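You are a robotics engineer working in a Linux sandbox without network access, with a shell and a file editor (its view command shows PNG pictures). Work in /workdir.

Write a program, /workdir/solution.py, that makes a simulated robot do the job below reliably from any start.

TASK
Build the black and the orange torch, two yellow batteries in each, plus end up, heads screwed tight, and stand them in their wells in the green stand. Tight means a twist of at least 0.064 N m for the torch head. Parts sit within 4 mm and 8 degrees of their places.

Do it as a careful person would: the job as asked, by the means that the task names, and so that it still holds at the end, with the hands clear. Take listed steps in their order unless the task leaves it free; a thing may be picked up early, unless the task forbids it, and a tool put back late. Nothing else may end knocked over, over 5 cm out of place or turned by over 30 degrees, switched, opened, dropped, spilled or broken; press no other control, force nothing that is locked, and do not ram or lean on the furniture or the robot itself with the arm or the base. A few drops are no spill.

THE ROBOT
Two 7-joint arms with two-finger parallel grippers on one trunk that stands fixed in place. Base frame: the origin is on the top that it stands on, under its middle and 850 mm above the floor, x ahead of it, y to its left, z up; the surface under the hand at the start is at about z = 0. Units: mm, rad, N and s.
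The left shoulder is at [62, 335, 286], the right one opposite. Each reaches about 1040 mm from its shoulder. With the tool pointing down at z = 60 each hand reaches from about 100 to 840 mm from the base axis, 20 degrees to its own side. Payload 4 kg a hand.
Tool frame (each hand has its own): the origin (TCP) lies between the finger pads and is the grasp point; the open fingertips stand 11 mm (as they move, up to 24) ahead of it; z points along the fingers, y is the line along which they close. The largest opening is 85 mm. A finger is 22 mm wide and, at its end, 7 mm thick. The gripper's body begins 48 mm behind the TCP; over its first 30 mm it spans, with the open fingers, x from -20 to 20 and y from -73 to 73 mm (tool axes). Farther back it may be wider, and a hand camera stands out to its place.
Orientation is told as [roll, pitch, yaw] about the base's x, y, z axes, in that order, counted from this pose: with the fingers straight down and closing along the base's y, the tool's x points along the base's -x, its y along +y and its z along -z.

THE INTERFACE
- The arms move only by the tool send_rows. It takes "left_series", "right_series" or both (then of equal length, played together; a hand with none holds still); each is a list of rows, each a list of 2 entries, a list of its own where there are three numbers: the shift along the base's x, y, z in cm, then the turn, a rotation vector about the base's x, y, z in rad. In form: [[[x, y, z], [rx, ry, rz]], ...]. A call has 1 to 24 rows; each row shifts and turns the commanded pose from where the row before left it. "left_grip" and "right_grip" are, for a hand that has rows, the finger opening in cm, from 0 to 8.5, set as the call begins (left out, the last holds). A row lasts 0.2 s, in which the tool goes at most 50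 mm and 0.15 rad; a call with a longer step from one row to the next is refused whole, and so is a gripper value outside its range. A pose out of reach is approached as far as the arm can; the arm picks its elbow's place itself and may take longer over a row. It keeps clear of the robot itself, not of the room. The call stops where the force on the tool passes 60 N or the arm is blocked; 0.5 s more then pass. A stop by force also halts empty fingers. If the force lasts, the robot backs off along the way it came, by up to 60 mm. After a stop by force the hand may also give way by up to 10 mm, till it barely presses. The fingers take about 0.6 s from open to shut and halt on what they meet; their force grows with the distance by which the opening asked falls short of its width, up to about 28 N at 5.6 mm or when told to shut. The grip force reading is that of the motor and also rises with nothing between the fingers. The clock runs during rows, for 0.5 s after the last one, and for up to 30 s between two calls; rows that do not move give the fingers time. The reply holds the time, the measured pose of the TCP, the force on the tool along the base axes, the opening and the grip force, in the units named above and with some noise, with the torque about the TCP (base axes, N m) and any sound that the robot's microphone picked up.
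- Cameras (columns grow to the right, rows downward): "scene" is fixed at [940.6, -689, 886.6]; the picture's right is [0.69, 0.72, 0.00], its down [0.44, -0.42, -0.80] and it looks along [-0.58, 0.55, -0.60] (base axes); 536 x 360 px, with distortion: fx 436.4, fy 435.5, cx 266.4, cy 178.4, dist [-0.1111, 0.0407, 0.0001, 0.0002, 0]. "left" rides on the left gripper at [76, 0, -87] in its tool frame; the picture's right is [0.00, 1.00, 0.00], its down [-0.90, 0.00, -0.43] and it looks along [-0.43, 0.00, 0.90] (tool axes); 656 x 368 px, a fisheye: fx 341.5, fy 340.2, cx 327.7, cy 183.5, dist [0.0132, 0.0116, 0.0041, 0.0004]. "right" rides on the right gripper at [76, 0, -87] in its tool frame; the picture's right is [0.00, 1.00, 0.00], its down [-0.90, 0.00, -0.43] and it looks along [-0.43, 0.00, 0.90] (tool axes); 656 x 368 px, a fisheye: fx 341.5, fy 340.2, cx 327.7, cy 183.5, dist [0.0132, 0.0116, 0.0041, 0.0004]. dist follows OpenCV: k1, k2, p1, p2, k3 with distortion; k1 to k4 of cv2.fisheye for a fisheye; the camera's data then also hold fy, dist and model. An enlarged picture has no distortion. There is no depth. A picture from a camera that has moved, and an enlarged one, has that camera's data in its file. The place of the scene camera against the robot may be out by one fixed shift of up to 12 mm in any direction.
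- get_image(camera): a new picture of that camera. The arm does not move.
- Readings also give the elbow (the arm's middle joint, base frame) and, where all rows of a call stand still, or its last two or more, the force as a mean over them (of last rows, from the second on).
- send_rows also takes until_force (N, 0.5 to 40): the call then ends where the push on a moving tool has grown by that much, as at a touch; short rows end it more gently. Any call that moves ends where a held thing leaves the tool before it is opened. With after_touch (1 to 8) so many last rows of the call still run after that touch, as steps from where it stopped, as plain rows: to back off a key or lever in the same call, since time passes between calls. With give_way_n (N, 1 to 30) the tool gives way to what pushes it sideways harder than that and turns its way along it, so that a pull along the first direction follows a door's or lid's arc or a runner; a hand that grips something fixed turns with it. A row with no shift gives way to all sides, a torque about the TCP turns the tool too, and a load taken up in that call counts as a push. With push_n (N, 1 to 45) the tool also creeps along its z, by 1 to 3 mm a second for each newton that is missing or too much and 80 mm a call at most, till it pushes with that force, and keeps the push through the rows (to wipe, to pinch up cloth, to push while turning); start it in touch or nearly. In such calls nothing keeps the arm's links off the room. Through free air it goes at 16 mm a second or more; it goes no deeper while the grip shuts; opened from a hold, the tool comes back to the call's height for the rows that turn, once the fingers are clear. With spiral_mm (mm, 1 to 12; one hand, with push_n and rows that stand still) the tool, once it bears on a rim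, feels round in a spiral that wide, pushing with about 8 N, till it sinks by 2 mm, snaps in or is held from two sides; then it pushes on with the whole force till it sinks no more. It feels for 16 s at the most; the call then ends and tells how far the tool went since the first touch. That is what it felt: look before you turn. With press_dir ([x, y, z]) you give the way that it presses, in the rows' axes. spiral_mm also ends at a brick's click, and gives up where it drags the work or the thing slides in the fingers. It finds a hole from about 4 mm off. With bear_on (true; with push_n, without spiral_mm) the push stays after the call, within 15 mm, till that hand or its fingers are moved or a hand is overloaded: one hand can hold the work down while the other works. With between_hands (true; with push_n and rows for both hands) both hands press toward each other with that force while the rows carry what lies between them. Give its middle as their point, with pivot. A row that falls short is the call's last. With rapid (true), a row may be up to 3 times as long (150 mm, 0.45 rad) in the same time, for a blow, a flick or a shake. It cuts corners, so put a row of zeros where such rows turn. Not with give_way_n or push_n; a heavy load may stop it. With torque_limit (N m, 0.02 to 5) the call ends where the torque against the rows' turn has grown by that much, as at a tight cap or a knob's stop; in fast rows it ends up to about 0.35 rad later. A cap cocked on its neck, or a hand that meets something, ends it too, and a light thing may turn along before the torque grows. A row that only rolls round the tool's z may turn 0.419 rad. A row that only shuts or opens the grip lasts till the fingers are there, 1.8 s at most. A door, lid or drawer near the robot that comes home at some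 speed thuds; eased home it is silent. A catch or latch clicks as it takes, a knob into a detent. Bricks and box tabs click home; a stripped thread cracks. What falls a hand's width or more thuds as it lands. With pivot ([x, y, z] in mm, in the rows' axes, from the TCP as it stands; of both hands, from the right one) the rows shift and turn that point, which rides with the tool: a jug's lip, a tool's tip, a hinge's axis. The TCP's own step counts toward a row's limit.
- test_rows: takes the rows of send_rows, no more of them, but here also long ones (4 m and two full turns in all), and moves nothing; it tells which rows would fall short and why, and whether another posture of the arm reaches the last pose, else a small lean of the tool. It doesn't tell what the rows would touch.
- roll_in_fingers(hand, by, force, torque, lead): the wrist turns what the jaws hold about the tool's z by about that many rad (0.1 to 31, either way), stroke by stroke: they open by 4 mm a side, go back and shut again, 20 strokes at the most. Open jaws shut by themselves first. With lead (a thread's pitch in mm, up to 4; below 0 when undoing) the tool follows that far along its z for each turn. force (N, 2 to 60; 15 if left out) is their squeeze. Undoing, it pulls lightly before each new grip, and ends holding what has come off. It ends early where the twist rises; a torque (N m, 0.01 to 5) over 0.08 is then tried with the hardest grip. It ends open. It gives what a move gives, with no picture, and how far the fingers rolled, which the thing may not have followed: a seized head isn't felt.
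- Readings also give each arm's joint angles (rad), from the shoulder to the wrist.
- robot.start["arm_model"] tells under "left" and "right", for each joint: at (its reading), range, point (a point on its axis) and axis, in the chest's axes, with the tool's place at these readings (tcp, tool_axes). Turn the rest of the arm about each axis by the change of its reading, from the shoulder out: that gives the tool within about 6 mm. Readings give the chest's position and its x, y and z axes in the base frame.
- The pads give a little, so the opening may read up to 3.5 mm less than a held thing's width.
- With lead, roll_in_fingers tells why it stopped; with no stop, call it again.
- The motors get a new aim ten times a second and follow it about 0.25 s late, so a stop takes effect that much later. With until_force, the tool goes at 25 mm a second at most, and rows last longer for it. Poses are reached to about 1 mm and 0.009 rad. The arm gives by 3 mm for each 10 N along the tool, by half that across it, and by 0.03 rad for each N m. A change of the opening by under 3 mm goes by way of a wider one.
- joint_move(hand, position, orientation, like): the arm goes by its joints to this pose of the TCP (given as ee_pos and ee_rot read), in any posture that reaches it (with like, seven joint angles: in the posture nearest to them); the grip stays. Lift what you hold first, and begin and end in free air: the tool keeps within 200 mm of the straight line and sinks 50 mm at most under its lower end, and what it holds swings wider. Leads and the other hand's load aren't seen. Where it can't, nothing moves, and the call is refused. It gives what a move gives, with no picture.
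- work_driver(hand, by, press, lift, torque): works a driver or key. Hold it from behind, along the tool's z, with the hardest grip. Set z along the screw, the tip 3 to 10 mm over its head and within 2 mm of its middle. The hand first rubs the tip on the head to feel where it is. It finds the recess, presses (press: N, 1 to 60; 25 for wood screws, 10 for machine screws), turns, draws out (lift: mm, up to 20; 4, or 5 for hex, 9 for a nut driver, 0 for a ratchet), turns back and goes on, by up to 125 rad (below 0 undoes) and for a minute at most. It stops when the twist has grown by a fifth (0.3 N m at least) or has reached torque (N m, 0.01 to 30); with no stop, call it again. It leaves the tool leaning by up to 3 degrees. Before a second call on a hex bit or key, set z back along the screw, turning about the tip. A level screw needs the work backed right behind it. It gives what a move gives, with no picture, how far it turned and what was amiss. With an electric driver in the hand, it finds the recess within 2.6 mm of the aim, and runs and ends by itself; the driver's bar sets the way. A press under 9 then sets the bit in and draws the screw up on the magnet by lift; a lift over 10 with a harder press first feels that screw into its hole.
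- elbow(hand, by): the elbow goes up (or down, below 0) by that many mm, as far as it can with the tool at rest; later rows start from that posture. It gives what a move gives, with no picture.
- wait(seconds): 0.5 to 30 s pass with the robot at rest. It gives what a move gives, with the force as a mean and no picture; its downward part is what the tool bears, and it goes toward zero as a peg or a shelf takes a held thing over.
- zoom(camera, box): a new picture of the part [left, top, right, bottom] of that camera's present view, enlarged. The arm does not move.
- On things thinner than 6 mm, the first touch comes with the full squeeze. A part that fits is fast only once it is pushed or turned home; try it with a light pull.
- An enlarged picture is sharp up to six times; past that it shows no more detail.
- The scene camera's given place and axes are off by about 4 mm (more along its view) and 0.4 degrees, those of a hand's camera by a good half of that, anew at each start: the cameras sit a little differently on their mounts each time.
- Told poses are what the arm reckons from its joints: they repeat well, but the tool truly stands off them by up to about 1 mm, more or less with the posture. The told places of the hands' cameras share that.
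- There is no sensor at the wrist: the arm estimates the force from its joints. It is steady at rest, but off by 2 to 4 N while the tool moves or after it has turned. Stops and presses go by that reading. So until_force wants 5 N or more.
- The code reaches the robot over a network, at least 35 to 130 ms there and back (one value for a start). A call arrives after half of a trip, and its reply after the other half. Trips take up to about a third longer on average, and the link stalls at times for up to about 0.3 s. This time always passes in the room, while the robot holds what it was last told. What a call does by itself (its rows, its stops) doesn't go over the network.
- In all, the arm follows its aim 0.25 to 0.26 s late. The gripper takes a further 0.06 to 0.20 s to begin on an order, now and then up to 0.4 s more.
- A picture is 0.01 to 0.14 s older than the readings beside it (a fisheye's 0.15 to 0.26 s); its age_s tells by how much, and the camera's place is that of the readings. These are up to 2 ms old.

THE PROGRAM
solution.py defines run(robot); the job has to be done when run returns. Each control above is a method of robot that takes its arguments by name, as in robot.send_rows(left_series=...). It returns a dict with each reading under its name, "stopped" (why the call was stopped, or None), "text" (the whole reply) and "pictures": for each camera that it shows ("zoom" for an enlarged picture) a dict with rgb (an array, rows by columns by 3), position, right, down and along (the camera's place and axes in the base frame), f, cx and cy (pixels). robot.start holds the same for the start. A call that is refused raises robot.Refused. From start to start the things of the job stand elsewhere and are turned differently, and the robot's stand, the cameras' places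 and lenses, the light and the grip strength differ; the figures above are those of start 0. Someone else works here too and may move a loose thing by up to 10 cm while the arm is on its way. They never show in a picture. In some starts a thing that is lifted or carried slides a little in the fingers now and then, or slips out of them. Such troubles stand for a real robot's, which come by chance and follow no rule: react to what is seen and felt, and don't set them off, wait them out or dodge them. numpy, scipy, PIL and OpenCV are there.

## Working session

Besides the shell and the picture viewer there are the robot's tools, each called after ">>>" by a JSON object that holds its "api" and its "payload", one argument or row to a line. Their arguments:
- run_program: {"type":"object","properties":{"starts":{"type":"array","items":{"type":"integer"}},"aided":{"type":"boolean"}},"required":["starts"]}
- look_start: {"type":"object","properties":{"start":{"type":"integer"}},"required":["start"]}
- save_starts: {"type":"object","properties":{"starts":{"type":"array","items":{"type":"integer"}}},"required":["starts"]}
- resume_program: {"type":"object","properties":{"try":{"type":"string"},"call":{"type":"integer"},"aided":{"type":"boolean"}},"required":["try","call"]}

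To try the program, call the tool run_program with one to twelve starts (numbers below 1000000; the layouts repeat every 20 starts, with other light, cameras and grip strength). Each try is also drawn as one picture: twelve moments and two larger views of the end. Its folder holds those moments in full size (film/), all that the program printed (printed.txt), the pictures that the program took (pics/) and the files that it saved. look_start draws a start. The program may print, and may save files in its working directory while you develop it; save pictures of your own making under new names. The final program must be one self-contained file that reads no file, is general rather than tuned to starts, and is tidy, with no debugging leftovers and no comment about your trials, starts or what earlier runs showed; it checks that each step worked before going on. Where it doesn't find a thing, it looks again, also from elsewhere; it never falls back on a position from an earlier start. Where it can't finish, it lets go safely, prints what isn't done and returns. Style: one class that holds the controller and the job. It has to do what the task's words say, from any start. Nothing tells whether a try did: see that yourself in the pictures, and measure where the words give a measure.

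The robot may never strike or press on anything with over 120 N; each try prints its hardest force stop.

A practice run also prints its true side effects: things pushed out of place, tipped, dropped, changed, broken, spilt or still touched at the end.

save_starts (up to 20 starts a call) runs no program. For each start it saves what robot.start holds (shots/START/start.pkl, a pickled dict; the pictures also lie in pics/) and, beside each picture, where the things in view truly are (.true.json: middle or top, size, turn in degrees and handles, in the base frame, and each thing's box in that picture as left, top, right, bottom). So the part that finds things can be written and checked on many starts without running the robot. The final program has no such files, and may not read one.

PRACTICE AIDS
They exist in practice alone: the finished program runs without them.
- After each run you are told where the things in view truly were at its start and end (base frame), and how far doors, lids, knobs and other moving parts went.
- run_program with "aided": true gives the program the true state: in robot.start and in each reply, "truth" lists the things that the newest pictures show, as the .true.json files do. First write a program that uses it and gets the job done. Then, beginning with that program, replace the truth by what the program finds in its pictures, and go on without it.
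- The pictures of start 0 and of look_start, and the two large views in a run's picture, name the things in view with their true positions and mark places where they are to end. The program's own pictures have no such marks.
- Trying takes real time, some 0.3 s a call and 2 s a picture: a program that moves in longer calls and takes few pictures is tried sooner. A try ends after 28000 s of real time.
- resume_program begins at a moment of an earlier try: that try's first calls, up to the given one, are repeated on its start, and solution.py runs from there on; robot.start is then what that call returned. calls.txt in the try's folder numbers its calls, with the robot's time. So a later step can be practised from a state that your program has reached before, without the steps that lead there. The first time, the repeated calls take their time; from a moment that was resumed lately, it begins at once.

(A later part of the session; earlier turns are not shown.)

```bash
cd /workdir && cat src/b_vision.py
```

```text
# Vision. A view is a picture with its camera's lens, place ('eye') and axes.

def project(view, points):
    """The pixels (..., 2) at which a view shows points."""
    x, y, z = np.moveaxis((points - view['eye']) @ view['axes'], -1, 0)
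    k = view.get('dist')
    if view.get('model') == 'fisheye':
        r = np.hypot(x, y) + 1e-9
        t = np.minimum(np.arctan2(r, z), 1.5)
        scale = t * (1 + k[0] * t ** 2 + k[1] * t ** 4 + k[2] * t ** 6 + k[3] * t ** 8) / r
    else:
        scale = 1 / np.maximum(z, 1.0)
        if k is not None:
            r2 = np.minimum((x * x + y * y) * scale ** 2, 2.0)
            scale = scale * (1 + k[0] * r2 + k[1] * r2 ** 2)
    return np.stack([view['cx'] + view['f'] * x * scale, view['cy'] + view.get('fy', view['f']) * y * scale], -1)


def pixels_per_mm(view, point):
    return view['f'] / norm(point - view['eye'])


def inside(view, pixels):
    rows, columns = view['rgb'].shape[:2]
    return np.all((pixels >= 2) & (pixels <= [columns - 3, rows - 3]), axis=-1)


def sample(image, pixels):
    """The image's values at pixels (n, m, 2)."""
    pixels = pixels.astype(np.float32)
    return cv2.remap(image, pixels[..., 0], pixels[..., 1], cv2.INTER_LINEAR, borderMode=cv2.BORDER_REPLICATE)


def sample_planes(planes, plane, pixels):
    """The values at pixels (n, m, 2), each of the n rows in its own colour plane."""
    values = np.empty(pixels.shape[:2], np.float32)
    for index in np.unique(plane):
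        values[plane == index] = sample(planes[index], pixels[plane == index])
    return values


def colour_planes(rgb):
    """Brightness, yellowness, orangeness and greenness of a picture."""
    red, green, blue = cv2.split(cv2.GaussianBlur(rgb.astype(np.float32), (0, 0), 1.0))
    return [0.5 * np.log((red + green + blue) / 3 + 12),
            (np.minimum(red, green) - blue) / (np.minimum(red, green) + blue + 30),
            (red - green) / (red + green + 30),
            2 * (green - np.maximum(red, blue)) / (red + green + 30)]


def colour_map(view, height):
    """Where each colour shows on a level over the bench, on a 2 mm grid: the places, and a mask for each colour."""
    x, y = np.meshgrid(np.arange(-150.0, 800, 2), np.arange(-750.0, 800, 2), indexing='ij')
    places = np.dstack([x, y, np.full_like(x, height)])
    pixels = project(view, places)
    shown = inside(view, pixels)
    if not shown.any():
        return places, dict.fromkeys(('yellow', 'orange', 'green', 'black'), shown)
    rgb = sample(view['rgb'], pixels).astype(np.float32)
    bench = rgb[shown]
    white = np.median(bench[bench.min(axis=1) >= np.percentile(bench.min(axis=1), 70)], axis=0) + 1
    hue, saturation, value = cv2.split(cv2.cvtColor(rgb / white, cv2.COLOR_RGB2HSV))
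    vivid = shown & (saturation > 0.4) & (value > 0.15)
    return places, {'yellow': vivid & (hue > 33) & (hue < 58), 'orange': vivid & (hue > 8) & (hue <= 33),
                    'green': shown & (saturation > 0.22) & (value > 0.15) & (hue > 100) & (hue < 175),
                    'black': shown & (value < 0.45) & (saturation < 0.4)}


def behind(eye, points, spheres):
    """Which points are hidden from eye by any of the spheres."""
    sight, centres = (points - eye)[..., None, :], spheres[:, :3] - eye
    nearest = sight * np.clip(dot(sight, centres) / dot(sight, sight), 0, 1)[..., None]
    return np.any(norm(nearest - centres) < spheres[:, 3], axis=-1)


def hidden(view, points):
    """Which points the fingers of the camera's own hand, or the view's 'cover' of spheres, hide."""
    if 'tcp' not in view:
        return np.zeros(len(points), bool)
    half, tip = view['opening'] / 2, fingertip(view['opening'])
    eye, ends = (view['eye'] - view['tcp']) @ view['tool'], (points - view['tcp']) @ view['tool']
    lengths = np.minimum(np.linspace(50, 160, 40)[:, None], norm(ends - eye))
    x, y, z = np.moveaxis(eye + unit(ends - eye) * lengths[..., None], -1, 0)
    pad = (np.abs(x) < 12.5) & (np.abs(y) > half - 0.7) & (np.abs(y) < half + 15) & (z < tip + 1.5)
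    link = (np.abs(x) < 21) & (np.abs(y) > half - 8) & (np.abs(y) < 75) & (z < tip - 38)
    return np.any(pad | link, axis=0) | behind(view['eye'], points, view.get('cover', np.zeros((0, 4))))


def contour(outline, top, axis, eye):
    """The points of an outline that face eye: places, tangents, outward directions, planes and signs."""
    toward = across(eye - top + 1e-6, axis)
    sideways = np.cross(axis, toward)
    distance, height = dot(eye - top, toward), dot(eye - top, axis)
    pieces = [(np.zeros((0, 3)),) * 3 + (np.zeros(0, int),) * 2]
    for kind, radius, level, plane, sign in outline:
        flank = np.arccos(radius / max(distance, radius))
        facing = 1 if level == 0 else -1
        open_by = 0 if kind == 'side' else facing * (height - level)
        if kind in ('ring', 'near') and open_by < 0.25 * distance:
            continue
        if kind == 'ring':
            first, last = 0.05, 2 * np.pi - 0.05
        elif kind == 'near':
            first, last = -1.3, 1.3
        elif kind == 'end' and open_by > 0:
            first, last = flank + 0.2, 2 * np.pi - flank - 0.2
        elif flank > 0.6:
            first, last = 0.15 - flank, flank - 0.15
        else:
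            continue
        if kind == 'side':
            count = int(min(level[1] - level[0], 60) / 1.6)
            angles, levels = np.repeat([-flank, flank], count), np.tile(np.linspace(*level, count), 2)
        else:
            angles = np.linspace(first, last, int((last - first) * radius / 1.3))
            levels = np.full(len(angles), level)
        radial = np.outer(np.cos(angles), toward) + np.outer(np.sin(angles), sideways)
        tangent = 0 * radial + axis if kind == 'side' else np.cross(axis, radial)
        out = {'band': 0 * radial - axis, 'end': radial + facing * axis}.get(kind, radial)
        pieces.append((top + np.outer(levels, axis) + radius * radial, tangent, out,
                       np.full(len(out), plane), np.full(len(out), sign)))
    return [np.concatenate(column) for column in zip(*pieces)]


def contour_in(view, outline, top, axis):
    """The contour's points that a view shows, with their pixels, pixel normals, planes and signs."""
    points, tangent, out, plane, sign = contour(outline, top, axis, view['eye'])
    pixels = project(view, points)
    normal = unit(project(view, points + 0.1 * tangent) - pixels)[:, ::-1] * [1, -1]
    normal *= np.sign(dot(normal, project(view, points + 0.1 * out) - pixels))[:, None]
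    shown = inside(view, pixels) & ~hidden(view, points)
    return points[shown], pixels[shown], normal[shown], plane[shown], sign[shown]


def match(view, outline, guesses, blur):
    """Tries guesses (top, axis, shifts) of an outline's place. Returns the best one's score, top and axis.

    Each point counts for it where it lies on an edge that is blur (mm) wide, and against it where not.
    """
    width = max(1.0, blur * pixels_per_mm(view, guesses[0][0]))
    planes = {row[3]: cv2.GaussianBlur(view['planes'][row[3]], (0, 0), 0.7 * width) for row in outline}
    best = -np.inf, guesses[0][0], guesses[0][1]
    for top, axis, shifts in guesses:
        points, _, normal, plane, sign = contour_in(view, outline, top, axis)
        if len(points) < 20:
            continue
        pixels, step = project(view, points[:, None] + shifts), width * normal[:, None]
        slope = sample_planes(planes, plane, pixels + step) - sample_planes(planes, plane, pixels - step)
        slope = np.where(sign[:, None] == 0, np.abs(slope), slope * sign[:, None])
        scores = np.sum(np.tanh(slope / 0.15) - 0.3, axis=0)
        if scores.max() > best[0]:
            best = scores.max(), top + shifts[np.argmax(scores)], axis
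    return best


def edge_points(view, outline, top, axis, reach):
    """The strongest edge within reach (mm) of each contour point: points, normals, edge pixels, strengths."""
    points, pixels, normal, plane, sign = contour_in(view, outline, top, axis)
    width = max(3.0, reach * pixels_per_mm(view, top))
    steps = np.arange(-width - 1.5, width + 1.51, 0.5)
    values = sample_planes(view['planes'], plane, pixels[:, None] + steps[None, :, None] * normal[:, None])
    slope = values[:, 6:] - values[:, :-6]
    slope = np.where(sign[:, None] == 0, np.abs(slope), slope * sign[:, None])
    best = np.argmax(slope * (1 - 0.4 * (steps[3:-3] / width) ** 2), axis=1)
    return points, normal, pixels + steps[3:-3][best][:, None] * normal, slope[np.arange(len(points)), best]


def remounted(view, error):
    """The view with its camera shifted (mm) and turned (rad) in the tool frame."""
    tool = view['tool']
    return dict(view, eye=view['eye'] + tool @ error[:3], axes=turn(tool @ error[3:]) @ view['axes'])


MOUNT_SPREAD = np.array([2.5, 2.5, 2.5, 0.004, 0.004, 0.004])


@dataclass
class Fit:
    """Where an outline was found, the share of it that lies on edges, and so many points in all."""
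    top: np.ndarray
    axis: np.ndarray
    share: float
    count: int
    mount: np.ndarray

    @property
    def score(self):
        return (self.share - 0.4) * self.count


def fit(views, outline, top, axis, shifts, turns, mount=False, reaches=(1.5, 0.8, 0.5)):
    """Fits an outline to the edges in views, from top and axis.

    The three shifts (mm) and two turns (rotation vectors) tell by about how much it may be off.
    With mount, the camera's error of mounting is fitted too.
    """
    def unpack(x):
        seen = [remounted(view, x[5:] * MOUNT_SPREAD) for view in views] if mount else views
        return top + x[:3] @ shifts, turn(x[3:5] @ turns), seen

    def misses(x, matches):
        centre, rotation, seen = unpack(x)
        return np.concatenate([dot(project(view, centre + local @ rotation.T) - found, normal) / scale
                               for view, (local, normal, found, scale) in zip(seen, matches)])

    def cost(x, matches):
        miss = misses(x, matches) / 0.15
        return np.concatenate([0.3 * np.sign(miss) * np.sqrt(np.log1p(miss ** 2)), x])

    x = np.zeros(11 if mount else 5)
    for reach in reaches:
        centre, rotation, seen = unpack(x)
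        matches, count = [], 0
        for view in seen:
            points, normal, found, strength = edge_points(view, outline, centre, rotation @ axis, reach)
            good = strength > 0.025
            count += len(points)
            matches.append(((points[good] - centre) @ rotation, normal[good], found[good], pixels_per_mm(view, centre)))
        x = least_squares(cost, x, args=(matches,), x_scale='jac', max_nfev=25).x
    centre, rotation, _ = unpack(x)
    tolerance = max(0.3, 1.0 / pixels_per_mm(views[0], centre))
    share = np.sum(np.abs(misses(x, matches)) < tolerance) / max(count, 40)
    return Fit(centre, rotation @ axis, share, count, x[5:] * MOUNT_SPREAD if mount else np.zeros(6))


def fit_standing(view, outline, top, axis, span):
    """Finds an outline of known level and axis within span (mm) of where it is expected."""
    plane = square_to(axis)
    for reach, step in ((span, 1.2), (2.0, 0.5)):
        top = match(view, outline, [(top, axis, grid(*(reach * plane), step=step))], step)[1]
    return fit([view], outline, top, axis, np.vstack([20 * plane, 0.2 * axis]), 0.002 * plane)


def fit_lying(view, outline, top, axis, length, span, sweep):
    """Finds the outline of a lying part within span (mm) and sweep (rad) of where it is expected."""
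    for reach, arc, step in ((span, sweep, 1.5), (3.0, 5 / length, 0.7)):
        middle, shifts = top - axis * length / 2, grid([reach, 0, 0], [0, reach, 0], step=step)
        axes = turn(grid(arc * UP, step=3 * step / length)) @ axis
        _, top, axis = match(view, outline, [(middle + a * length / 2, a, shifts) for a in axes], step)
    return fit([view], outline, top, axis, np.diag([20, 20, 0.7]), np.array([0.3 * UP, 0.02 * np.cross(UP, axis)]))


def find_tab(view, top, axis):
    """The direction of the brass tab on a barrel's rim, which lies over its switch; None if it does not show."""
    directions = around(axis, 180)
    points = top + np.array([14.5, 15.2])[:, None, None] * directions
    green = sample(view['rgb'], project(view, points))[..., 1].astype(float).min(axis=0)
    green[hidden(view, points[0])] = np.median(green)
    smooth = np.convolve(np.tile(green, 3), np.hanning(11)[1:-1] / 5, 'same')[180:360]
    peak = np.argmax(smooth)
    if smooth[peak] < 1.3 * np.median(green) + 5:
        return None
    weights = np.maximum(green - (smooth[peak] + np.median(green)) / 2, 0) * (directions @ directions[peak] > 0.95)
    return unit(weights @ directions)


# The things of the job

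@dataclass(eq=False)
class Part:
    """A round part, told by the middle of its top face and the direction from its foot to its top.

    top is None while its place is not known; it is then sought from `near` on. key is the direction of a
    barrel's switch, and sunk how deep the part sits in something.
    """
    colour: str
    kind: str
    top: np.ndarray = None
    axis: np.ndarray = field(default_factory=UP.copy)
    key: np.ndarray = None
    sunk: float = 0.0
    near: np.ndarray = None

    def __str__(self):
        return f'{self.colour} {self.kind}'

    @property
    def radius(self):
        return SIZES[self.kind][0]

    @property
    def length(self):
        return SIZES[self.kind][1]

    @property
    def middle(self):
        return self.top - self.axis * self.length / 2

    @property
    def foot(self):
        return self.top - self.axis * self.length

    @property
    def lying(self):
        return abs(self.axis[2]) < 0.7

    @property
    def way_out(self):
        return self.axis if self.sunk else UP

    @property
    def outline(self):
        """What shows of the part: of one that sits in something, only its top."""
        shown = {'barrel': 'rim'}.get(self.kind, 'lens') if self.sunk else self.kind
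        return OUTLINES[f'{self.colour} {shown}']

    def spheres(self):
        first, last = self.radius * 0.7, self.length - self.radius * 0.7
        levels = np.linspace(first, max(first, last), int(1.5 * self.length / self.radius) + 1)
        return np.column_stack([self.top - np.outer(levels, self.axis), np.full(len(levels), self.radius * 1.1)])

    def carried(self, position, axes):
        """This part, which is told in the tool frame, in the base frame."""
        return replace(self, top=position + axes @ self.top, axis=axes @ self.axis,
                       key=None if self.key is None else axes @ self.key)

    def gripped(self, position, axes):
        """This part in the frame of a tool at this pose."""
        return self.carried(-axes.T @ position, axes.T)

    def tool_poses(self, top, axis, keys):
        """Tool poses that bring this part, told in the tool frame, to top and axis, turned toward each of keys."""
        key = square_to(self.axis)[0] if self.key is None else self.key
        axes = frame(axis, keys) @ frame(self.axis, key).T
        return top - axes @ self.top, axes


@dataclass
class Seat:
    """Where a part is to go: a mouth with its outline (None for the bare bench), and how deep the foot goes in.

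    In a firm seat the part comes to bear; in another it is let go as far down as the fingers can take it.
    key is the direction in which a barrel's switch has to point.
    """
    outline: str
    top: np.ndarray
    axis: np.ndarray
    depth: float
    firm: bool
    key: np.ndarray = None


@dataclass
class Grasp:
    hand: str
    position: np.ndarray
    axes: np.ndarray
    opening: float
    direct: bool


class Trouble(Exception):
    """A step did not work."""
```

```bash
cd /workdir && cat src/c_control.py
```

```text
class TorchBuilder:
    """The controller of both arms, and the job."""

    def __init__(self, robot):
        self.robot = robot
        self.state = robot.start
        self.held = dict.fromkeys(HANDS)        # the part in each hand
        self.hold = dict.fromkeys(HANDS)        # and how it sits there, in the tool frame
        self.parked = set()
        self.parts = []
        self.boxes = MAST
        self.wells, self.tube, self.nest = {}, None, None
        self.shoulder, self.roll_sign, self.camera = {}, {}, {}
        for hand in HANDS:
            model = robot.start['arm_model'][hand]
            joints, tcp = np.array(model['point']), np.array(model['tcp'])
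            self.shoulder[hand] = joints[0] * [1, 1, 0] + robot.start['chest position']
            self.links = norm(np.array([joints[3] - joints[1], joints[5] - joints[3], tcp - joints[5]]))
            self.roll_sign[hand] = np.sign(np.dot(model['axis'][6], tcp - joints[5]))
            view, tool = self.make_view('scene', robot.start['pictures'][hand]), self.axes(hand)
            self.camera[hand] = dict(view, eye=(view['eye'] - self.position(hand)) @ tool, axes=tool.T @ view['axes'])
        self.camera['scene'] = self.make_view('scene', robot.start['pictures']['scene'])

    # Readings

    def call(self, control, **arguments):
        try:
            reply = getattr(self.robot, control)(**arguments)
        except self.robot.Refused as refusal:
            raise Trouble(f'{control} was refused: {refusal}') from None
        self.state = {**self.state, **reply}
        return reply

    def position(self, hand):
        return np.array(self.state[hand + '_ee_pos'], float)

    def axes(self, hand):
        return Rotation.from_euler('xyz', self.state[hand + '_ee_rot']).as_matrix() @ TOOL_DOWN

    def opening(self, hand):
        return self.state[hand + '_grip_width']

    def load(self, hand):
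        """The part in the hand, where it now is."""
        return self.hold[hand].carried(self.position(hand), self.axes(hand))

    def holder(self, part):
        return next((hand for hand in HANDS if self.held[hand] is part), None)

    # Pictures

    def lens_at(self, hand, position, axes):
        """What the hand's camera would be at this pose of the tool, on which it rides."""
        mount = self.camera[hand]
        return dict(mount, tcp=position, tool=axes, opening=self.opening(hand), eye=position + axes @ mount['eye'],
                    axes=axes @ mount['axes'])

    def lens(self, camera):
        return self.lens_at(camera, self.position(camera), self.axes(camera)) if camera in HANDS else self.camera[camera]

    def make_view(self, camera, picture):
        view = dict(picture, planes=colour_planes(picture['rgb']))
        if camera in HANDS:
            lens = self.lens(camera)
            return dict(view, **{name: lens[name] for name in ('tcp', 'tool', 'opening', 'eye', 'axes')})
        axes = Rotation.from_matrix(np.column_stack([picture[k] for k in ('right', 'down', 'along')])).as_matrix()
        return dict(view, eye=np.array(picture['position'], float), axes=axes)

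    def picture(self, camera):
        return self.make_view(camera, self.call('get_image', camera=camera)['pictures'][camera])

    def close_up(self, camera, points, margin):
        """An enlarged picture of what lies within margin (mm) of the points."""
        lens, points = self.lens(camera), np.reshape(points, (-1, 3))
        size = np.array(lens['rgb'].shape[1::-1])
        pixels, spare = project(lens, points), margin * pixels_per_mm(lens, points)[:, None]
        low, high = np.clip([(pixels - spare).min(axis=0), (pixels + spare).max(axis=0)], 0, size)
        half = np.clip(max(high - low) / 2, size[0] / 12, size[1] / 2 - 1)
        middle = np.clip((low + high) / 2, half, size - half - 1)
        box = [int(v) for v in (*(middle - half), *(middle + half))]
        return self.make_view(camera, self.call('zoom', camera=camera, box=box)['pictures']['zoom'])

    # Reach and clearance

    def posture(self, hand, position, along):
        """Elbow, wrist and forearm direction, elbow up, for TCP positions and tool directions."""
        upper, fore, tool = self.links
        wrist = position - tool * along
        span = wrist - self.shoulder[hand]
        length = norm(span)[..., None]
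        ahead = (upper ** 2 - fore ** 2 + length ** 2) / (2 * length)
        rise = np.sqrt(np.maximum(upper ** 2 - ahead ** 2, 0))
        elbow = self.shoulder[hand] + ahead * unit(span) + rise * across(UP, unit(span))
        return elbow, wrist, unit(wrist - elbow)

    def roll(self, hand, position, axes):
        """The angle of the last joint at this pose; it is zero where the camera faces away from the arm."""
        along = axes[..., 2]
        return angle_about(along, self.posture(hand, position, along)[2], axes[..., 0])

    def present_roll(self, hand):
        roll = self.roll(hand, self.position(hand), self.axes(hand))
        joint = self.roll_sign[hand] * self.state[hand + '_joint angles'][6]
        return roll + 2 * np.pi * np.round((joint - roll) / (2 * np.pi))

    def rolled(self, hand, position, along, roll):
        """The tool's axes for a direction and an angle of the last joint."""
        zero = across(self.posture(hand, position, along)[2], along)
        roll = np.asarray(roll)[..., None]
        return frame(along, np.cos(roll) * zero + np.sin(roll) * np.cross(along, zero))

    def reach_margin(self, hand, position, axes):
        """How far (roughly in mm) the poses are from the limits of the shoulder, the elbow and the wrist."""
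        along = axes[..., 2]
        elbow, wrist, fore = self.posture(hand, position, along)
        span = wrist - self.shoulder[hand]
        length, bend = norm(span), angle(fore, along)
        twist = angle(np.cross(elbow - self.shoulder[hand], fore), np.cross(fore, along))
        return np.min([length - 252, self.links[0] + self.links[1] - 18 - length, 200 * (1.98 - bend),
                       200 * (bend - 0.3), 200 * (1.9 - twist), norm(span[..., :2]) - 110,
                       200 * (2.4 - np.abs(np.arctan2(span[..., 1], span[..., 0])))], axis=0)

    def in_reach(self, hand, position, axes, margin=4.0):
        return (self.reach_margin(hand, position, axes) > margin) & (np.abs(self.roll(hand, position, axes)) < ROLL_LIMIT)

    def arm_spheres(self, hand, position, axes, opening, elbow=None):
        """Spheres (..., n, 4) that cover the hand and, as the last six, the forearm at these poses."""
        planned, wrist, _ = self.posture(hand, position, axes[..., 2])
        elbow = planned if elbow is None else elbow
        centres = wrist[..., None, :] + np.linspace(0.15, 1, 6)[:, None] * (elbow - wrist)[..., None, :]
        forearm = np.concatenate([centres, np.full(centres.shape[:-1] + (1,), 62.0)], axis=-1)
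        return np.concatenate([placed(hand_spheres(opening), position, axes), forearm], axis=-2)

    def loose_spheres(self, ignore=()):
        return [part.spheres() for part in self.parts
                if part.top is not None and part not in ignore and not self.holder(part)]

    def clearance(self, hand, position, axes, opening, ignore=(), load=None, other_arm=False):
        """The least gap from the arm, and from a load (a part in the tool frame), to all else."""
        spheres = self.arm_spheres(hand, position, axes, opening)
        gap = box_gaps(spheres[..., :-6, :], MOUNTS)
        if load:
            spheres = np.concatenate([spheres, placed(load.spheres(), position, axes)], axis=-2)
        gap = np.min([gap, box_gaps(spheres, self.boxes), (spheres[..., 2] - spheres[..., 3]).min(axis=-1)], axis=0)
        things = self.loose_spheres(ignore)
        if other_arm:
            other = OTHER[hand]
            arm = self.arm_spheres(other, self.position(other), self.axes(other), self.opening(other),
                                   np.array(self.state[other + '_elbow']))
            things.append(arm + [0, 0, 0, 15])
        return np.minimum(gap, sphere_gaps(spheres, np.concatenate(things))) if things else gap

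    def room(self, hand, positions, axes, opening, ignore=(), load=None):
        """The clearance at each of the poses; -inf where one is out of reach."""
        gaps, able = np.full(len(positions), -np.inf), self.in_reach(hand, positions, axes)
        if able.any():
            gaps[able] = self.clearance(hand, positions[able], axes[able], opening, ignore, load)
        return gaps

    def strain(self, hand, positions, axes):
        """A cost for poses near the limits of the arm's reach."""
        return (3 * np.maximum(0, 1 - self.reach_margin(hand, positions, axes) / 40)
                + 2 * np.maximum(0, np.abs(self.roll(hand, positions, axes)) - 2.2))

    def effort(self, hand, positions, axes):
        """A cost of getting to these poses, by which to choose between otherwise equal ones."""
        return (self.strain(hand, positions, axes) + norm(positions - self.position(hand)) / 600 + 1.0 * (hand in self.parked)
                + 0.2 * np.abs(self.roll(hand, positions, axes) - self.present_roll(hand)))

    # Moves

    def play(self, hand, positions, axes, **options):
        """Sends the rows that lead through these poses. Returns why the robot stopped, or None."""
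        self.parked.discard(hand)
        positions = np.vstack([self.position(hand), positions])
        axes = np.concatenate([self.axes(hand)[None], axes])
        turns = Rotation.from_matrix(axes[1:] @ np.swapaxes(axes[:-1], 1, 2)).as_rotvec()
        rows = np.stack([np.diff(positions, axis=0) / 10, turns], axis=1).tolist()
        for first in range(0, len(rows), 24):
            stopped = self.call('send_rows', **{hand + '_series': rows[first:first + 24]}, **options)['stopped']
            self.check_hold(hand)
            if stopped:
                return stopped
        return None

    def line(self, hand, position, axes=None, step=30.0, **options):
        """Moves straight to a pose. Returns why the robot stopped, or None."""
        start, begin = self.position(hand), self.axes(hand)
        rotation = np.zeros(3) if axes is None else Rotation.from_matrix(axes @ begin.T).as_rotvec()
        count = int(max(norm(position - start) / step, norm(rotation) / 0.12)) + 1
        shares = np.arange(1, count + 1)[:, None] / count
        return self.play(hand, start + shares * (position - start), turn(shares * rotation) @ begin, **options)

    def move(self, hand, position, axes=None, step=30.0):
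        """Moves straight to a pose, which nothing should hinder."""
        stopped = self.line(hand, position, axes, step)
        if stopped:
            raise Trouble(f'the {hand} arm was stopped: {stopped}')

    def shift(self, hand, by, step=30.0):
        self.move(hand, self.position(hand) + by, step=step)

    def settle(self, hand, position, axes, along):
        """Moves straight to a pose and works off what is left of the error across a direction."""
        self.move(hand, position, axes)
        for _ in range(2):
            miss = aside(position - self.position(hand), along)
            if norm(miss) < 0.45 and angle(self.axes(hand)[:, 2], axes[:, 2]) < 0.007:
                break
            self.move(hand, self.position(hand) + 0.7 * miss, axes)

    def grip(self, hand, opening):
        if abs(opening - self.opening(hand)) > 2:
            self.call('send_rows', **{hand + '_series': [STILL], hand + '_grip': min(opening, 85.0) / 10})

    def release(self, hand, extra=16.0):
        part, self.held[hand], self.hold[hand] = self.held[hand], None, None
        self.grip(hand, 2 * part.radius + extra)

    def check_hold(self, hand):
        """Raises if what the hand held has left it."""
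        part = self.held[hand]
        if part and (self.opening(hand) < min(2 * part.radius, 33) - 7 or 'left the tool' in str(self.state['stopped'])):
            part.near = self.load(hand).middle
            if part.top is not None and norm(aside(part.near - part.middle, part.axis)) > 15:
                part.top = None
            self.held[hand] = self.hold[hand] = None
            self.call('wait', seconds=2)
            raise Trouble(f'the {part} slipped from the {hand} hand')

    def course(self, hand, corners, along, roll):
        """Poses close together along the corners; the tool turns on the way between the second and the last but one."""
        begin, first = self.axes(hand), self.present_roll(hand)
        legs = norm(np.diff(corners, axis=0))
        tilt = unit(np.cross(begin[:, 2], along)) * angle(begin[:, 2], along)
        turning = abs(roll - first) + norm(tilt)
        middle = legs[1:-1] + 1e-6
        costs = np.concatenate([legs[:1], middle * max(1, 200 * turning / middle.sum()), legs[-1:]]) + 1e-6
        marks = np.concatenate([[0], np.cumsum(costs)])
        at = np.concatenate([np.linspace(a, b, int((b - a) / 18) + 2)[1:] for a, b in zip(marks, marks[1:])])
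        positions = np.column_stack([np.interp(at, marks, corners[:, k]) for k in range(3)])
        shares = np.interp(at, marks[[1, -2]], [0, 1])
        return positions, self.rolled(hand, positions, turn(np.outer(shares, tilt)) @ begin[:, 2],
                                      first + shares * (roll - first))

    def route(self, hand, position, axes):
        """The shortest of some ways to a pose that is in reach and clear all along, or None."""
        start, roll = self.position(hand), self.roll(hand, position, axes)
        ways = []
        for lift in (0, 35, 70, 110, 160, 220, 290, 370):
            level = min(start[2], position[2]) + lift
            ends = [np.append(p[:2], max(p[2], level)) for p in (start, position)]
            height = max(ends[0][2], ends[1][2])
            detours = [[]] + [[[x, y, height]] for x in (180, 270, 360)
                              for y in (start[1], position[1], (start[1] + position[1]) / 2, 0.0)]
            detours += [[[x, start[1], height], [x, position[1], height]] for x in (200, 290, 370)]
            ways += [np.array([start, ends[0], *detour, ends[1], position]) for detour in detours]
        ways.sort(key=lambda way: norm(np.diff(way, axis=0)).sum() + 40 * len(way))

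        def gaps(*poses):
            return self.clearance(hand, *poses, self.opening(hand), load=self.hold[hand], other_arm=True)

        ends = np.array([start, position]), np.array([self.axes(hand), axes])
        end_gaps, end_margins = gaps(*ends), self.reach_margin(hand, *ends)
        narrow = None
        for way in ways:
            positions, turned = self.course(hand, way, axes[:, 2], roll)
            away = norm(positions[:, None] - ends[0])
            least_margin = np.minimum(0, (end_margins - 5 + 0.1 * away).min(axis=1))
            if np.any(self.reach_margin(hand, positions, turned) < least_margin):
                continue
            least_gap = (end_gaps - 1.5 + 0.12 * np.maximum(away - 60, 0)).min(axis=1)
            found = gaps(positions, turned)
            if np.all(found >= np.minimum(25, least_gap)):
                return positions, turned
            if narrow is None and np.all(found >= np.minimum(12, least_gap)):
                narrow = positions, turned
        return narrow

    def follow(self, hand, positions, axes):
        """Plays a course of close poses in rows of a safe length."""
        positions = np.vstack([self.position(hand), positions])
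        turns = Rotation.from_matrix(np.concatenate([self.axes(hand)[None], axes]))
        steps = np.maximum(norm(np.diff(positions, axis=0)) / (32 if self.held[hand] else 44),
                           (turns[1:] * turns[:-1].inv()).magnitude() / 0.135) + 1e-6
        marks = np.concatenate([[0], np.cumsum(steps)])
        count = int(marks[-1] + 1) + 1
        weights = np.minimum(1, (np.minimum(np.arange(count), np.arange(count)[::-1]) + 1) / 2)
        at = np.minimum(np.cumsum(weights) / weights.sum(), 1) * marks[-1]
        stopped = self.play(hand, np.column_stack([np.interp(at, marks, positions[:, k]) for k in range(3)]),
                            Slerp(marks, turns)(at).as_matrix())
        if stopped:
            raise Trouble(f'the {hand} arm was stopped: {stopped}')

    def go(self, hand, positions, axes, costs=None):
        """Takes the hand by a clear way to a pose, or to the cheapest of several that it can get to."""
        positions, axes = np.reshape(positions, (-1, 3)), np.reshape(axes, (-1, 3, 3))
        costs = np.zeros(1) if costs is None else costs
        for index in np.argsort(costs)[:min(5, np.isfinite(costs).sum())]:
            for _ in range(3):
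                way = self.route(hand, positions[index], axes[index])
                if way is None:
                    break
                self.follow(hand, *way)
                turned = Rotation.from_matrix(axes[index] @ self.axes(hand).T).magnitude()
                if norm(positions[index] - self.position(hand)) < 4 and turned < 0.03:
                    return index
        raise Trouble(f'no clear way for the {hand} arm')

    def park(self, hand):
        """Takes a hand out of the other's way, to its own side."""
        if hand not in self.parked:
            places = np.array([[x, SIDE[hand] * 580, z] for x in (280.0, 350.0) for z in (300.0, 360.0)])
            along = np.tile(-UP, (len(places), 1))
            axes = self.rolled(hand, places, along, np.full(len(places), np.clip(self.present_roll(hand), -2, 2)))
            self.go(hand, places, axes, np.arange(len(places)))
            self.parked.add(hand)

    def vantage(self, point, directions, distance, hands=HANDS):
        """Takes a camera to look at a point from one of these directions. Returns its hand."""
        options = []
        for hand in (hand for hand in hands if not self.held[hand]):
            sights = [[-np.sin(off), 0, np.cos(off)] for off in (0.05, 0.25, 0.5)]
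            axes = np.concatenate([frame(-direction, around(direction, 16)) @ frame(sight, [1, 0, 0]).T
                                   for direction in directions for sight in sights])
            eyes = point + distance * np.repeat(directions, 16 * len(sights), axis=0)
            positions = eyes - axes @ self.camera[hand]['eye']
            costs = self.effort(hand, positions, axes) + 2 * angle(axes[:, :, 2], -UP)
            best = np.argsort(np.where(self.in_reach(hand, positions, axes), costs, np.inf))[:150]
            positions, axes, costs = positions[best], axes[best], costs[best]
            costs[self.room(hand, positions, axes, self.opening(hand)) < 15] = np.inf
            options.append((costs.min(), hand, positions, axes, costs))
        _, hand, *poses = min(options, key=lambda option: option[0])
        if not np.isfinite(poses[2]).any():
            raise Trouble('no hand can look from there')
        self.park(OTHER[hand])
        self.go(hand, *poses)
        return hand

    def hover(self, hand, position, axes, outline, top, axis):
        """Goes to the pose, or a little to one side of it, so that the camera shows most of an outline."""
        sideways = across(axes[:, 0] - axes[:, 2] * 0.7, UP)
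        offsets = np.array([0.0, -25, 25, -50, 50, -75, -100])
        positions, all_axes = position + np.outer(offsets, sideways), np.tile(axes, (len(offsets), 1, 1))
        costs = np.abs(offsets) / 400
        for index, place in enumerate(positions):
            lens = self.lens_at(hand, place, axes)
            if self.hold[hand]:
                lens['cover'] = self.hold[hand].carried(place, axes).spheres()
            costs[index] -= 0.01 * len(contour_in(lens, outline, top, axis)[0])
            costs[index] += max(0, 0.4 - angle(lens['eye'] - top, axis)) * any(row[0] == 'side' for row in outline)
        gaps = self.room(hand, positions, all_axes, self.opening(hand), load=self.hold[hand])
        costs[(gaps < 12) & (offsets != 0)] = np.inf
        self.go(hand, positions, all_axes, costs)
```

```bash
cd /workdir && cat src/d_find.py
```

```text
    # Finding things

    def find_stand(self):
        """Finds the green stand and from it the bench's furniture. The hands keep high and near the robot."""
        for x in (290.0, 220.0, 150.0):
            for hand in HANDS:
                self.move(hand, self.position(hand) * [0, 1, 1] + [x, 0, 0])
            for camera in ('right', 'left', 'scene'):
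                wells = self.spot_wells(camera)
                if wells is not None:
                    return self.lay_out(*wells)
        raise Trouble('the green stand is not to be seen')

    def spot_wells(self, camera):
        """The middles of the orange and the black well, or None if this camera does not show them."""
        places, masks = colour_map(self.picture(camera), WELL_TOP)
        radius = 2 * np.hypot(*np.mgrid[-20:21, -20:21])
        ring, disc = (np.abs(radius - 23.5) < 4).astype(float), (radius < 40).astype(float)
        rings = (cv2.filter2D(masks['orange'].astype(float), -1, 2 * ring / ring.sum() - 2 * disc / disc.sum())
                 + cv2.filter2D(masks['green'].astype(float), -1, disc / disc.sum()))
        peak = np.unravel_index(np.argmax(rings), rings.shape)
        directions = around(UP, 90)
        cells = np.array(peak)[::-1] + np.linspace(15, 60, 30)[:, None, None] * directions[:, 1::-1]
        toward = directions[np.argmax(np.convolve(np.tile(sample(masks['green'].astype(np.float32), cells).sum(axis=0), 3),
                                                  np.hanning(15), 'same')[90:180])]
        guesses = places[peak] + np.outer([0, WELL_SPACING], toward)
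        view = self.close_up(camera, guesses, 50)
        orange, black = (fit_standing(view, OUTLINES[name], guess, UP, 20)
                         for name, guess in zip(('orange well', 'black well'), guesses))
        if min(orange.share, black.share) < 0.5 or abs(norm(black.top - orange.top) - WELL_SPACING) > 4:
            return None
        return orange.top, black.top

    def lay_out(self, orange, black):
        """Places the bench's furniture from its two wells."""
        origin, yaw = (orange + black) * [0.5, 0.5, 0], angle_about(UP, np.array([0.0, 1.0, 0.0]), black - orange)
        axes = turn(yaw * UP)
        boxes = FURNITURE + [0, 0, 0, 0, yaw, 0]
        boxes[:, :2] = origin[:2] + boxes[:, :2] @ axes[:2, :2].T
        self.boxes = np.vstack([MAST, boxes])
        self.wells = {colour: Seat(colour + ' well', top, UP, WELL_DEPTH, True)
                      for colour, top in (('orange', orange), ('black', black))}
        self.tube = Seat('tube', origin + axes @ TUBE_MOUTH, axes @ unit(TUBE_AXIS), 122 - FINGER_REACH - 4, False)
        self.nest = origin + axes @ NEST

    def calibrate(self, hand, name, top, axis):
        """Works out how the hand's camera sits, from views all round an outline of known level.

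        Returns the outline's fit and the views.
        """
        outline, views, tops = OUTLINES[name], [], []
        self.park(OTHER[hand])
        way = 1 if self.present_roll(hand) < 0 else -1
        for roll, height in ((-2.3, 120), (-1.9, 50), (-0.5, 50), (0.9, 50), (1.3, 120)):
            rises, rolls = (values.ravel() for values in np.meshgrid(np.arange(0.0, 100, 20), [0, -0.25, 0.25]))
            positions = top + np.outer(height + rises, axis)
            axes = self.rolled(hand, positions, 0 * positions - axis, way * roll + rolls)
            clear = self.room(hand, positions, axes, self.opening(hand)) > 12
            if clear.any():
                self.go(hand, positions, axes, np.where(clear, rises / 20 + 2 * np.abs(rolls), np.inf))
                view = self.close_up(hand, top, 36)
                found = fit_standing(view, outline, top, axis, 16)
                if found.share > 0.4:
                    views.append(view)
                    tops.append(top := found.top)
        if len(views) < 3:
            raise Trouble(f'the {name} is not to be seen')

        def misses(x):
            seen = [(project(remounted(view, x[3:] * MOUNT_SPREAD), top + x[:3]) - project(view, found))
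                    / (0.15 * pixels_per_mm(view, found)) for view, found in zip(views, tops)]
            return np.concatenate(seen + [x[3:], [x[:3] @ axis / 0.3]])

        x = least_squares(misses, np.zeros(9)).x
        views = [remounted(view, x[3:] * MOUNT_SPREAD) for view in views]
        found = fit(views, outline, top + x[:3], axis, np.vstack([20 * square_to(axis), 0.3 * axis]),
                    0.005 * square_to(axis), mount=True)
        self.camera[hand] = remounted(dict(self.camera[hand], tool=np.eye(3)), x[3:] * MOUNT_SPREAD + found.mount)
        return found, [remounted(view, found.mount) for view in views]

    def support(self, point):
        """The level of the bench, or of the furniture, under a point."""
        under = beyond_boxes(point, self.boxes)[:2].max(axis=0) < 0
        level = self.boxes[under, 5].max(initial=0)
        return level if level > 20 else 0.0

    def lookouts(self, near):
        """Yields cameras in turn, each from another place: first those that show a point, then all over the bench."""
        yield from (hand for hand in HANDS if hand not in self.parked)
        middle = self.wells['black'].top * [0, 0.5, 0]
        spots = [middle + [x, y, 0] for x in (170, 450) for y in (-60, 220)]
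        looks = [(spot, 0 if spot[0] < 300 else 2) for spot in spots] + [(spot, side) for side in (1, 3) for spot in spots]
        if near is not None:
            looks = [(near * [1, 1, 0], side) for side in (2, 0, 1, 3)] + looks
        for index, (spot, side) in enumerate(looks):
            bearings = side * np.pi / 2 + np.array([0, -0.4, 0.4])
            directions = unit(np.column_stack([np.cos(bearings), np.sin(bearings), np.full(3, 1.7)]))
            try:
                yield self.vantage(spot, directions, 440)
            except Trouble:
                continue
            if index % 4 == 3:
                yield 'scene'

    def search(self, wanted):
        """Looks from one place after another until the parts are found."""
        refused, near = [], wanted[0].near
        for camera in self.lookouts(near):
            view = self.picture(camera)
            places, masks = colour_map(view, 25.0)
            for colour in sorted({part.colour for part in wanted}):
                missing = [part for part in wanted if part.colour == colour]
                if colour == 'black' and near is not None and inside(view, project(view, near * [1, 1, 0])):
                    self.recognise(camera, near * [1, 1, 0] + 45 * UP, missing, 110)
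                tries = 0
                for spot in self.patches(places, masks[colour], near):
                    missing = [part for part in missing if part.top is None]
                    if not missing or tries == 8:
                        break
                    if not self.explained(view, spot, colour) and sum(norm(spot - other) < 20 for other in refused) < 2:
                        tries += 1
                        if not self.recognise(camera, spot, missing, 16):
                            refused.append(spot)
            wanted = [part for part in wanted if part.top is None]
            if not wanted:
                return
        raise Trouble('not to be found: ' + ', '.join(map(str, wanted)))

    @staticmethod
    def patches(places, mask, near):
        """The middles of the patches in a mask, the likeliest first."""
        cover = cv2.GaussianBlur(mask.astype(np.float32), (0, 0), 3.0)
        rank = np.where(cover > 0.45, cv2.GaussianBlur(cover, (0, 0), 3.0), -np.inf)
        if near is not None:
            rank -= norm(places - near) / 1500
        for _ in range(150):
            peak = np.unravel_index(np.argmax(rank), rank.shape)
            if not np.isfinite(rank[peak]):
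                return
            yield places[peak]
            rank[max(peak[0] - 13, 0):peak[0] + 14, max(peak[1] - 13, 0):peak[1] + 14] = -np.inf

    def explained(self, view, spot, colour):
        """Whether what shows at a spot is a known part, the furniture or the robot."""
        rises = np.arange(0.0, 430, 6)
        sight = spot + np.outer((rises + 4 - spot[2]) / (view['eye'][2] - spot[2]), view['eye'] - spot)
        boxes = self.boxes[self.boxes[:, 5] > (20 if colour == 'black' else 38)]
        known = [spheres + [0, 0, 0, 5] for spheres in self.loose_spheres()]
        return (np.any(beyond_boxes(sight, boxes).max(axis=0) < 3) or hidden(view, spot[None])[0]
                or bool(known) and behind(view['eye'], sight[0], np.concatenate(known)))

    def recognise(self, camera, spot, candidates, span):
        """Looks closely at a spot and gives its place to the one of the candidate parts that is there, if any."""
        view = self.close_up(camera, spot, span + 0.7 * max(part.length for part in candidates) + 15)
        ray = (view['eye'] - spot) / (view['eye'] - spot)[2]
        kinds = {part.kind: part for part in candidates if part.top is None}.values()
        floors = sorted({0.0, 36.0 * (self.support(spot + 25 * ray) > 0 or span > 50)})
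        results = []
        for axes in ([UP], [-UP], around(UP, 48)):
            for part in kinds:
                for floor in floors:
                    found = self.try_poses(view, part, spot, ray, floor, axes, span)
                    middle = found.top - found.axis * part.length / 2
                    others = [other for other in self.parts if other.top is not None and not self.holder(other)]
                    if (found.share > 0.5 and abs(self.support(middle) - floor) < 5
                            and all(norm(other.middle - middle) > 20 for other in others)):
                        results.append((found, part))
            if any(found.share > 0.68 and found.count > 80 for found, _ in results):
                break
        if results:
            found, part = max(results, key=lambda result: result[0].score)
            part.top, part.axis, part.key, part.sunk = found.top, found.axis, None, 0.0
        return bool(results)

    @staticmethod
    def try_poses(view, part, spot, ray, floor, axes, span):
        """The best fit of a part that rests on a floor, along one of these axes, where the ray through spot meets it."""
        outline, lying, guesses = OUTLINES[str(part)], len(axes) > 1, []
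        level = floor + (min(part.radius, 19.0) if part.kind == 'torch' else part.radius) if lying else floor + part.length / 2
        for axis in axes:
            smear = (axis - ray * axis[2]) * part.length / 2 + [1e-3, 0, 0]
            shifts = grid(unit(smear) * max(norm(smear), span), span * np.cross(UP, unit(smear)), step=2.2)
            guesses.append((spot + ray * (level - spot[2]) + axis * part.length / 2, axis, shifts))
        if lying and span > 50:
            guesses = guesses[::4]
        _, top, axis = match(view, outline, guesses, 2.2)
        if lying:
            return fit_lying(view, outline, top, axis, part.length, 5, 0.15)
        return fit_standing(view, outline, top, axis, 5)

    def examine(self, hand, part):
        """Measures a part anew from close by; it is lost if it is not about where it was."""
        outline = part.outline
        view = self.close_up(hand, [part.top] if part.sunk else [part.top, part.foot], part.radius + 18)
        if part.lying:
            found = max((fit_lying(view, outline, top, axis, part.length, 14, 0.25)
                         for top, axis in ((part.top, part.axis), (part.foot, -part.axis))), key=lambda f: f.score)
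        else:
            found = fit_standing(view, outline, part.top, part.axis, 16)
        if found.share < 0.45:
            part.near, part.top = part.middle, None
            raise Trouble(f'the {part} is not where it was')
        part.top, part.axis = found.top, found.axis if part.lying else part.axis
        if part.kind == 'barrel':
            part.key = None if part.lying else find_tab(view, part.top, part.axis)

    def sits(self, part, seat, depth):
        """Looks whether the part sits in a seat, that deep."""
        top = seat.top + (part.length - depth) * seat.axis
        part.top, part.axis, part.sunk = top, seat.axis, depth
        self.examine(self.vantage(top, unit(seat.axis + 0.45 * around(seat.axis, 8)), 180), part)
        if norm(part.top - top) > 3.5:
            part.near, part.top = top, None
        return part.top is not None

    def count_batteries(self, barrel):
        """Looks down the bore: the higher the topmost battery's bright cap, the more of the bore it fills."""
        hand = self.vantage(barrel.top, barrel.axis[None], 170)
        view = self.close_up(hand, barrel.top, 26)
        found = fit_standing(view, barrel.outline, barrel.top, barrel.axis, 8)
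        if found.share < 0.4:
            raise Trouble(f'the {barrel} is not to be seen')
        barrel.top = found.top
        directions, radii = around(barrel.axis, 48), np.arange(0.25, 14, 0.5)
        white = np.median(sample(view['rgb'], project(view, (barrel.top - 14 * barrel.axis + 19.5 * directions)[None]))[..., 1:])
        bore = sample(view['rgb'], project(view, barrel.top + radii[:, None, None] * directions))[..., 1:].mean(axis=-1)
        filled = np.average(np.mean(bore > 0.55 * white, axis=1), weights=radii)
        return int(filled > 0.27) + int(filled > 0.66)

    def gauge(self, hand):
        """Measures how the part now sits in the hand. Returns whether that could be seen."""
        part, pivot, closing = self.load(hand), self.position(hand), self.axes(hand)[:, 1]
        view = self.close_up(hand, [part.top, part.foot], part.radius + 12)
        outline, side = OUTLINES[str(part)], np.cross(closing, part.axis)
        turns = np.array([0.03 * closing, 0.003 * side])
        found = fit([view], outline, part.top, part.axis, np.array([side, 0.2 * closing, 4 * part.axis]), turns,
                    reaches=(3.0, 1.5, 0.8, 0.5))
        if found.share < 0.7:
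            shifts = grid(9 * side, 20 * part.axis, step=1.0)
            guesses = [(pivot + rotation @ (part.top - pivot), rotation @ part.axis, shifts)
                       for rotation in turn(grid(0.45 * closing, step=2 / part.length))]
            _, top, axis = match(view, outline, guesses, 1.0)
            slid = fit([view], outline, top, axis, np.array([4 * side, 0.2 * closing, 4 * axis]), 2 * turns)
            found = slid if slid.share > found.share + 0.1 else found
        if found.share < 0.4:
            return False
        key = find_tab(view, found.top, found.axis) if part.kind == 'barrel' else None
        part = replace(part, top=found.top, axis=found.axis, key=part.key if key is None else key)
        self.hold[hand] = part.gripped(pivot, self.axes(hand))
        return True
```

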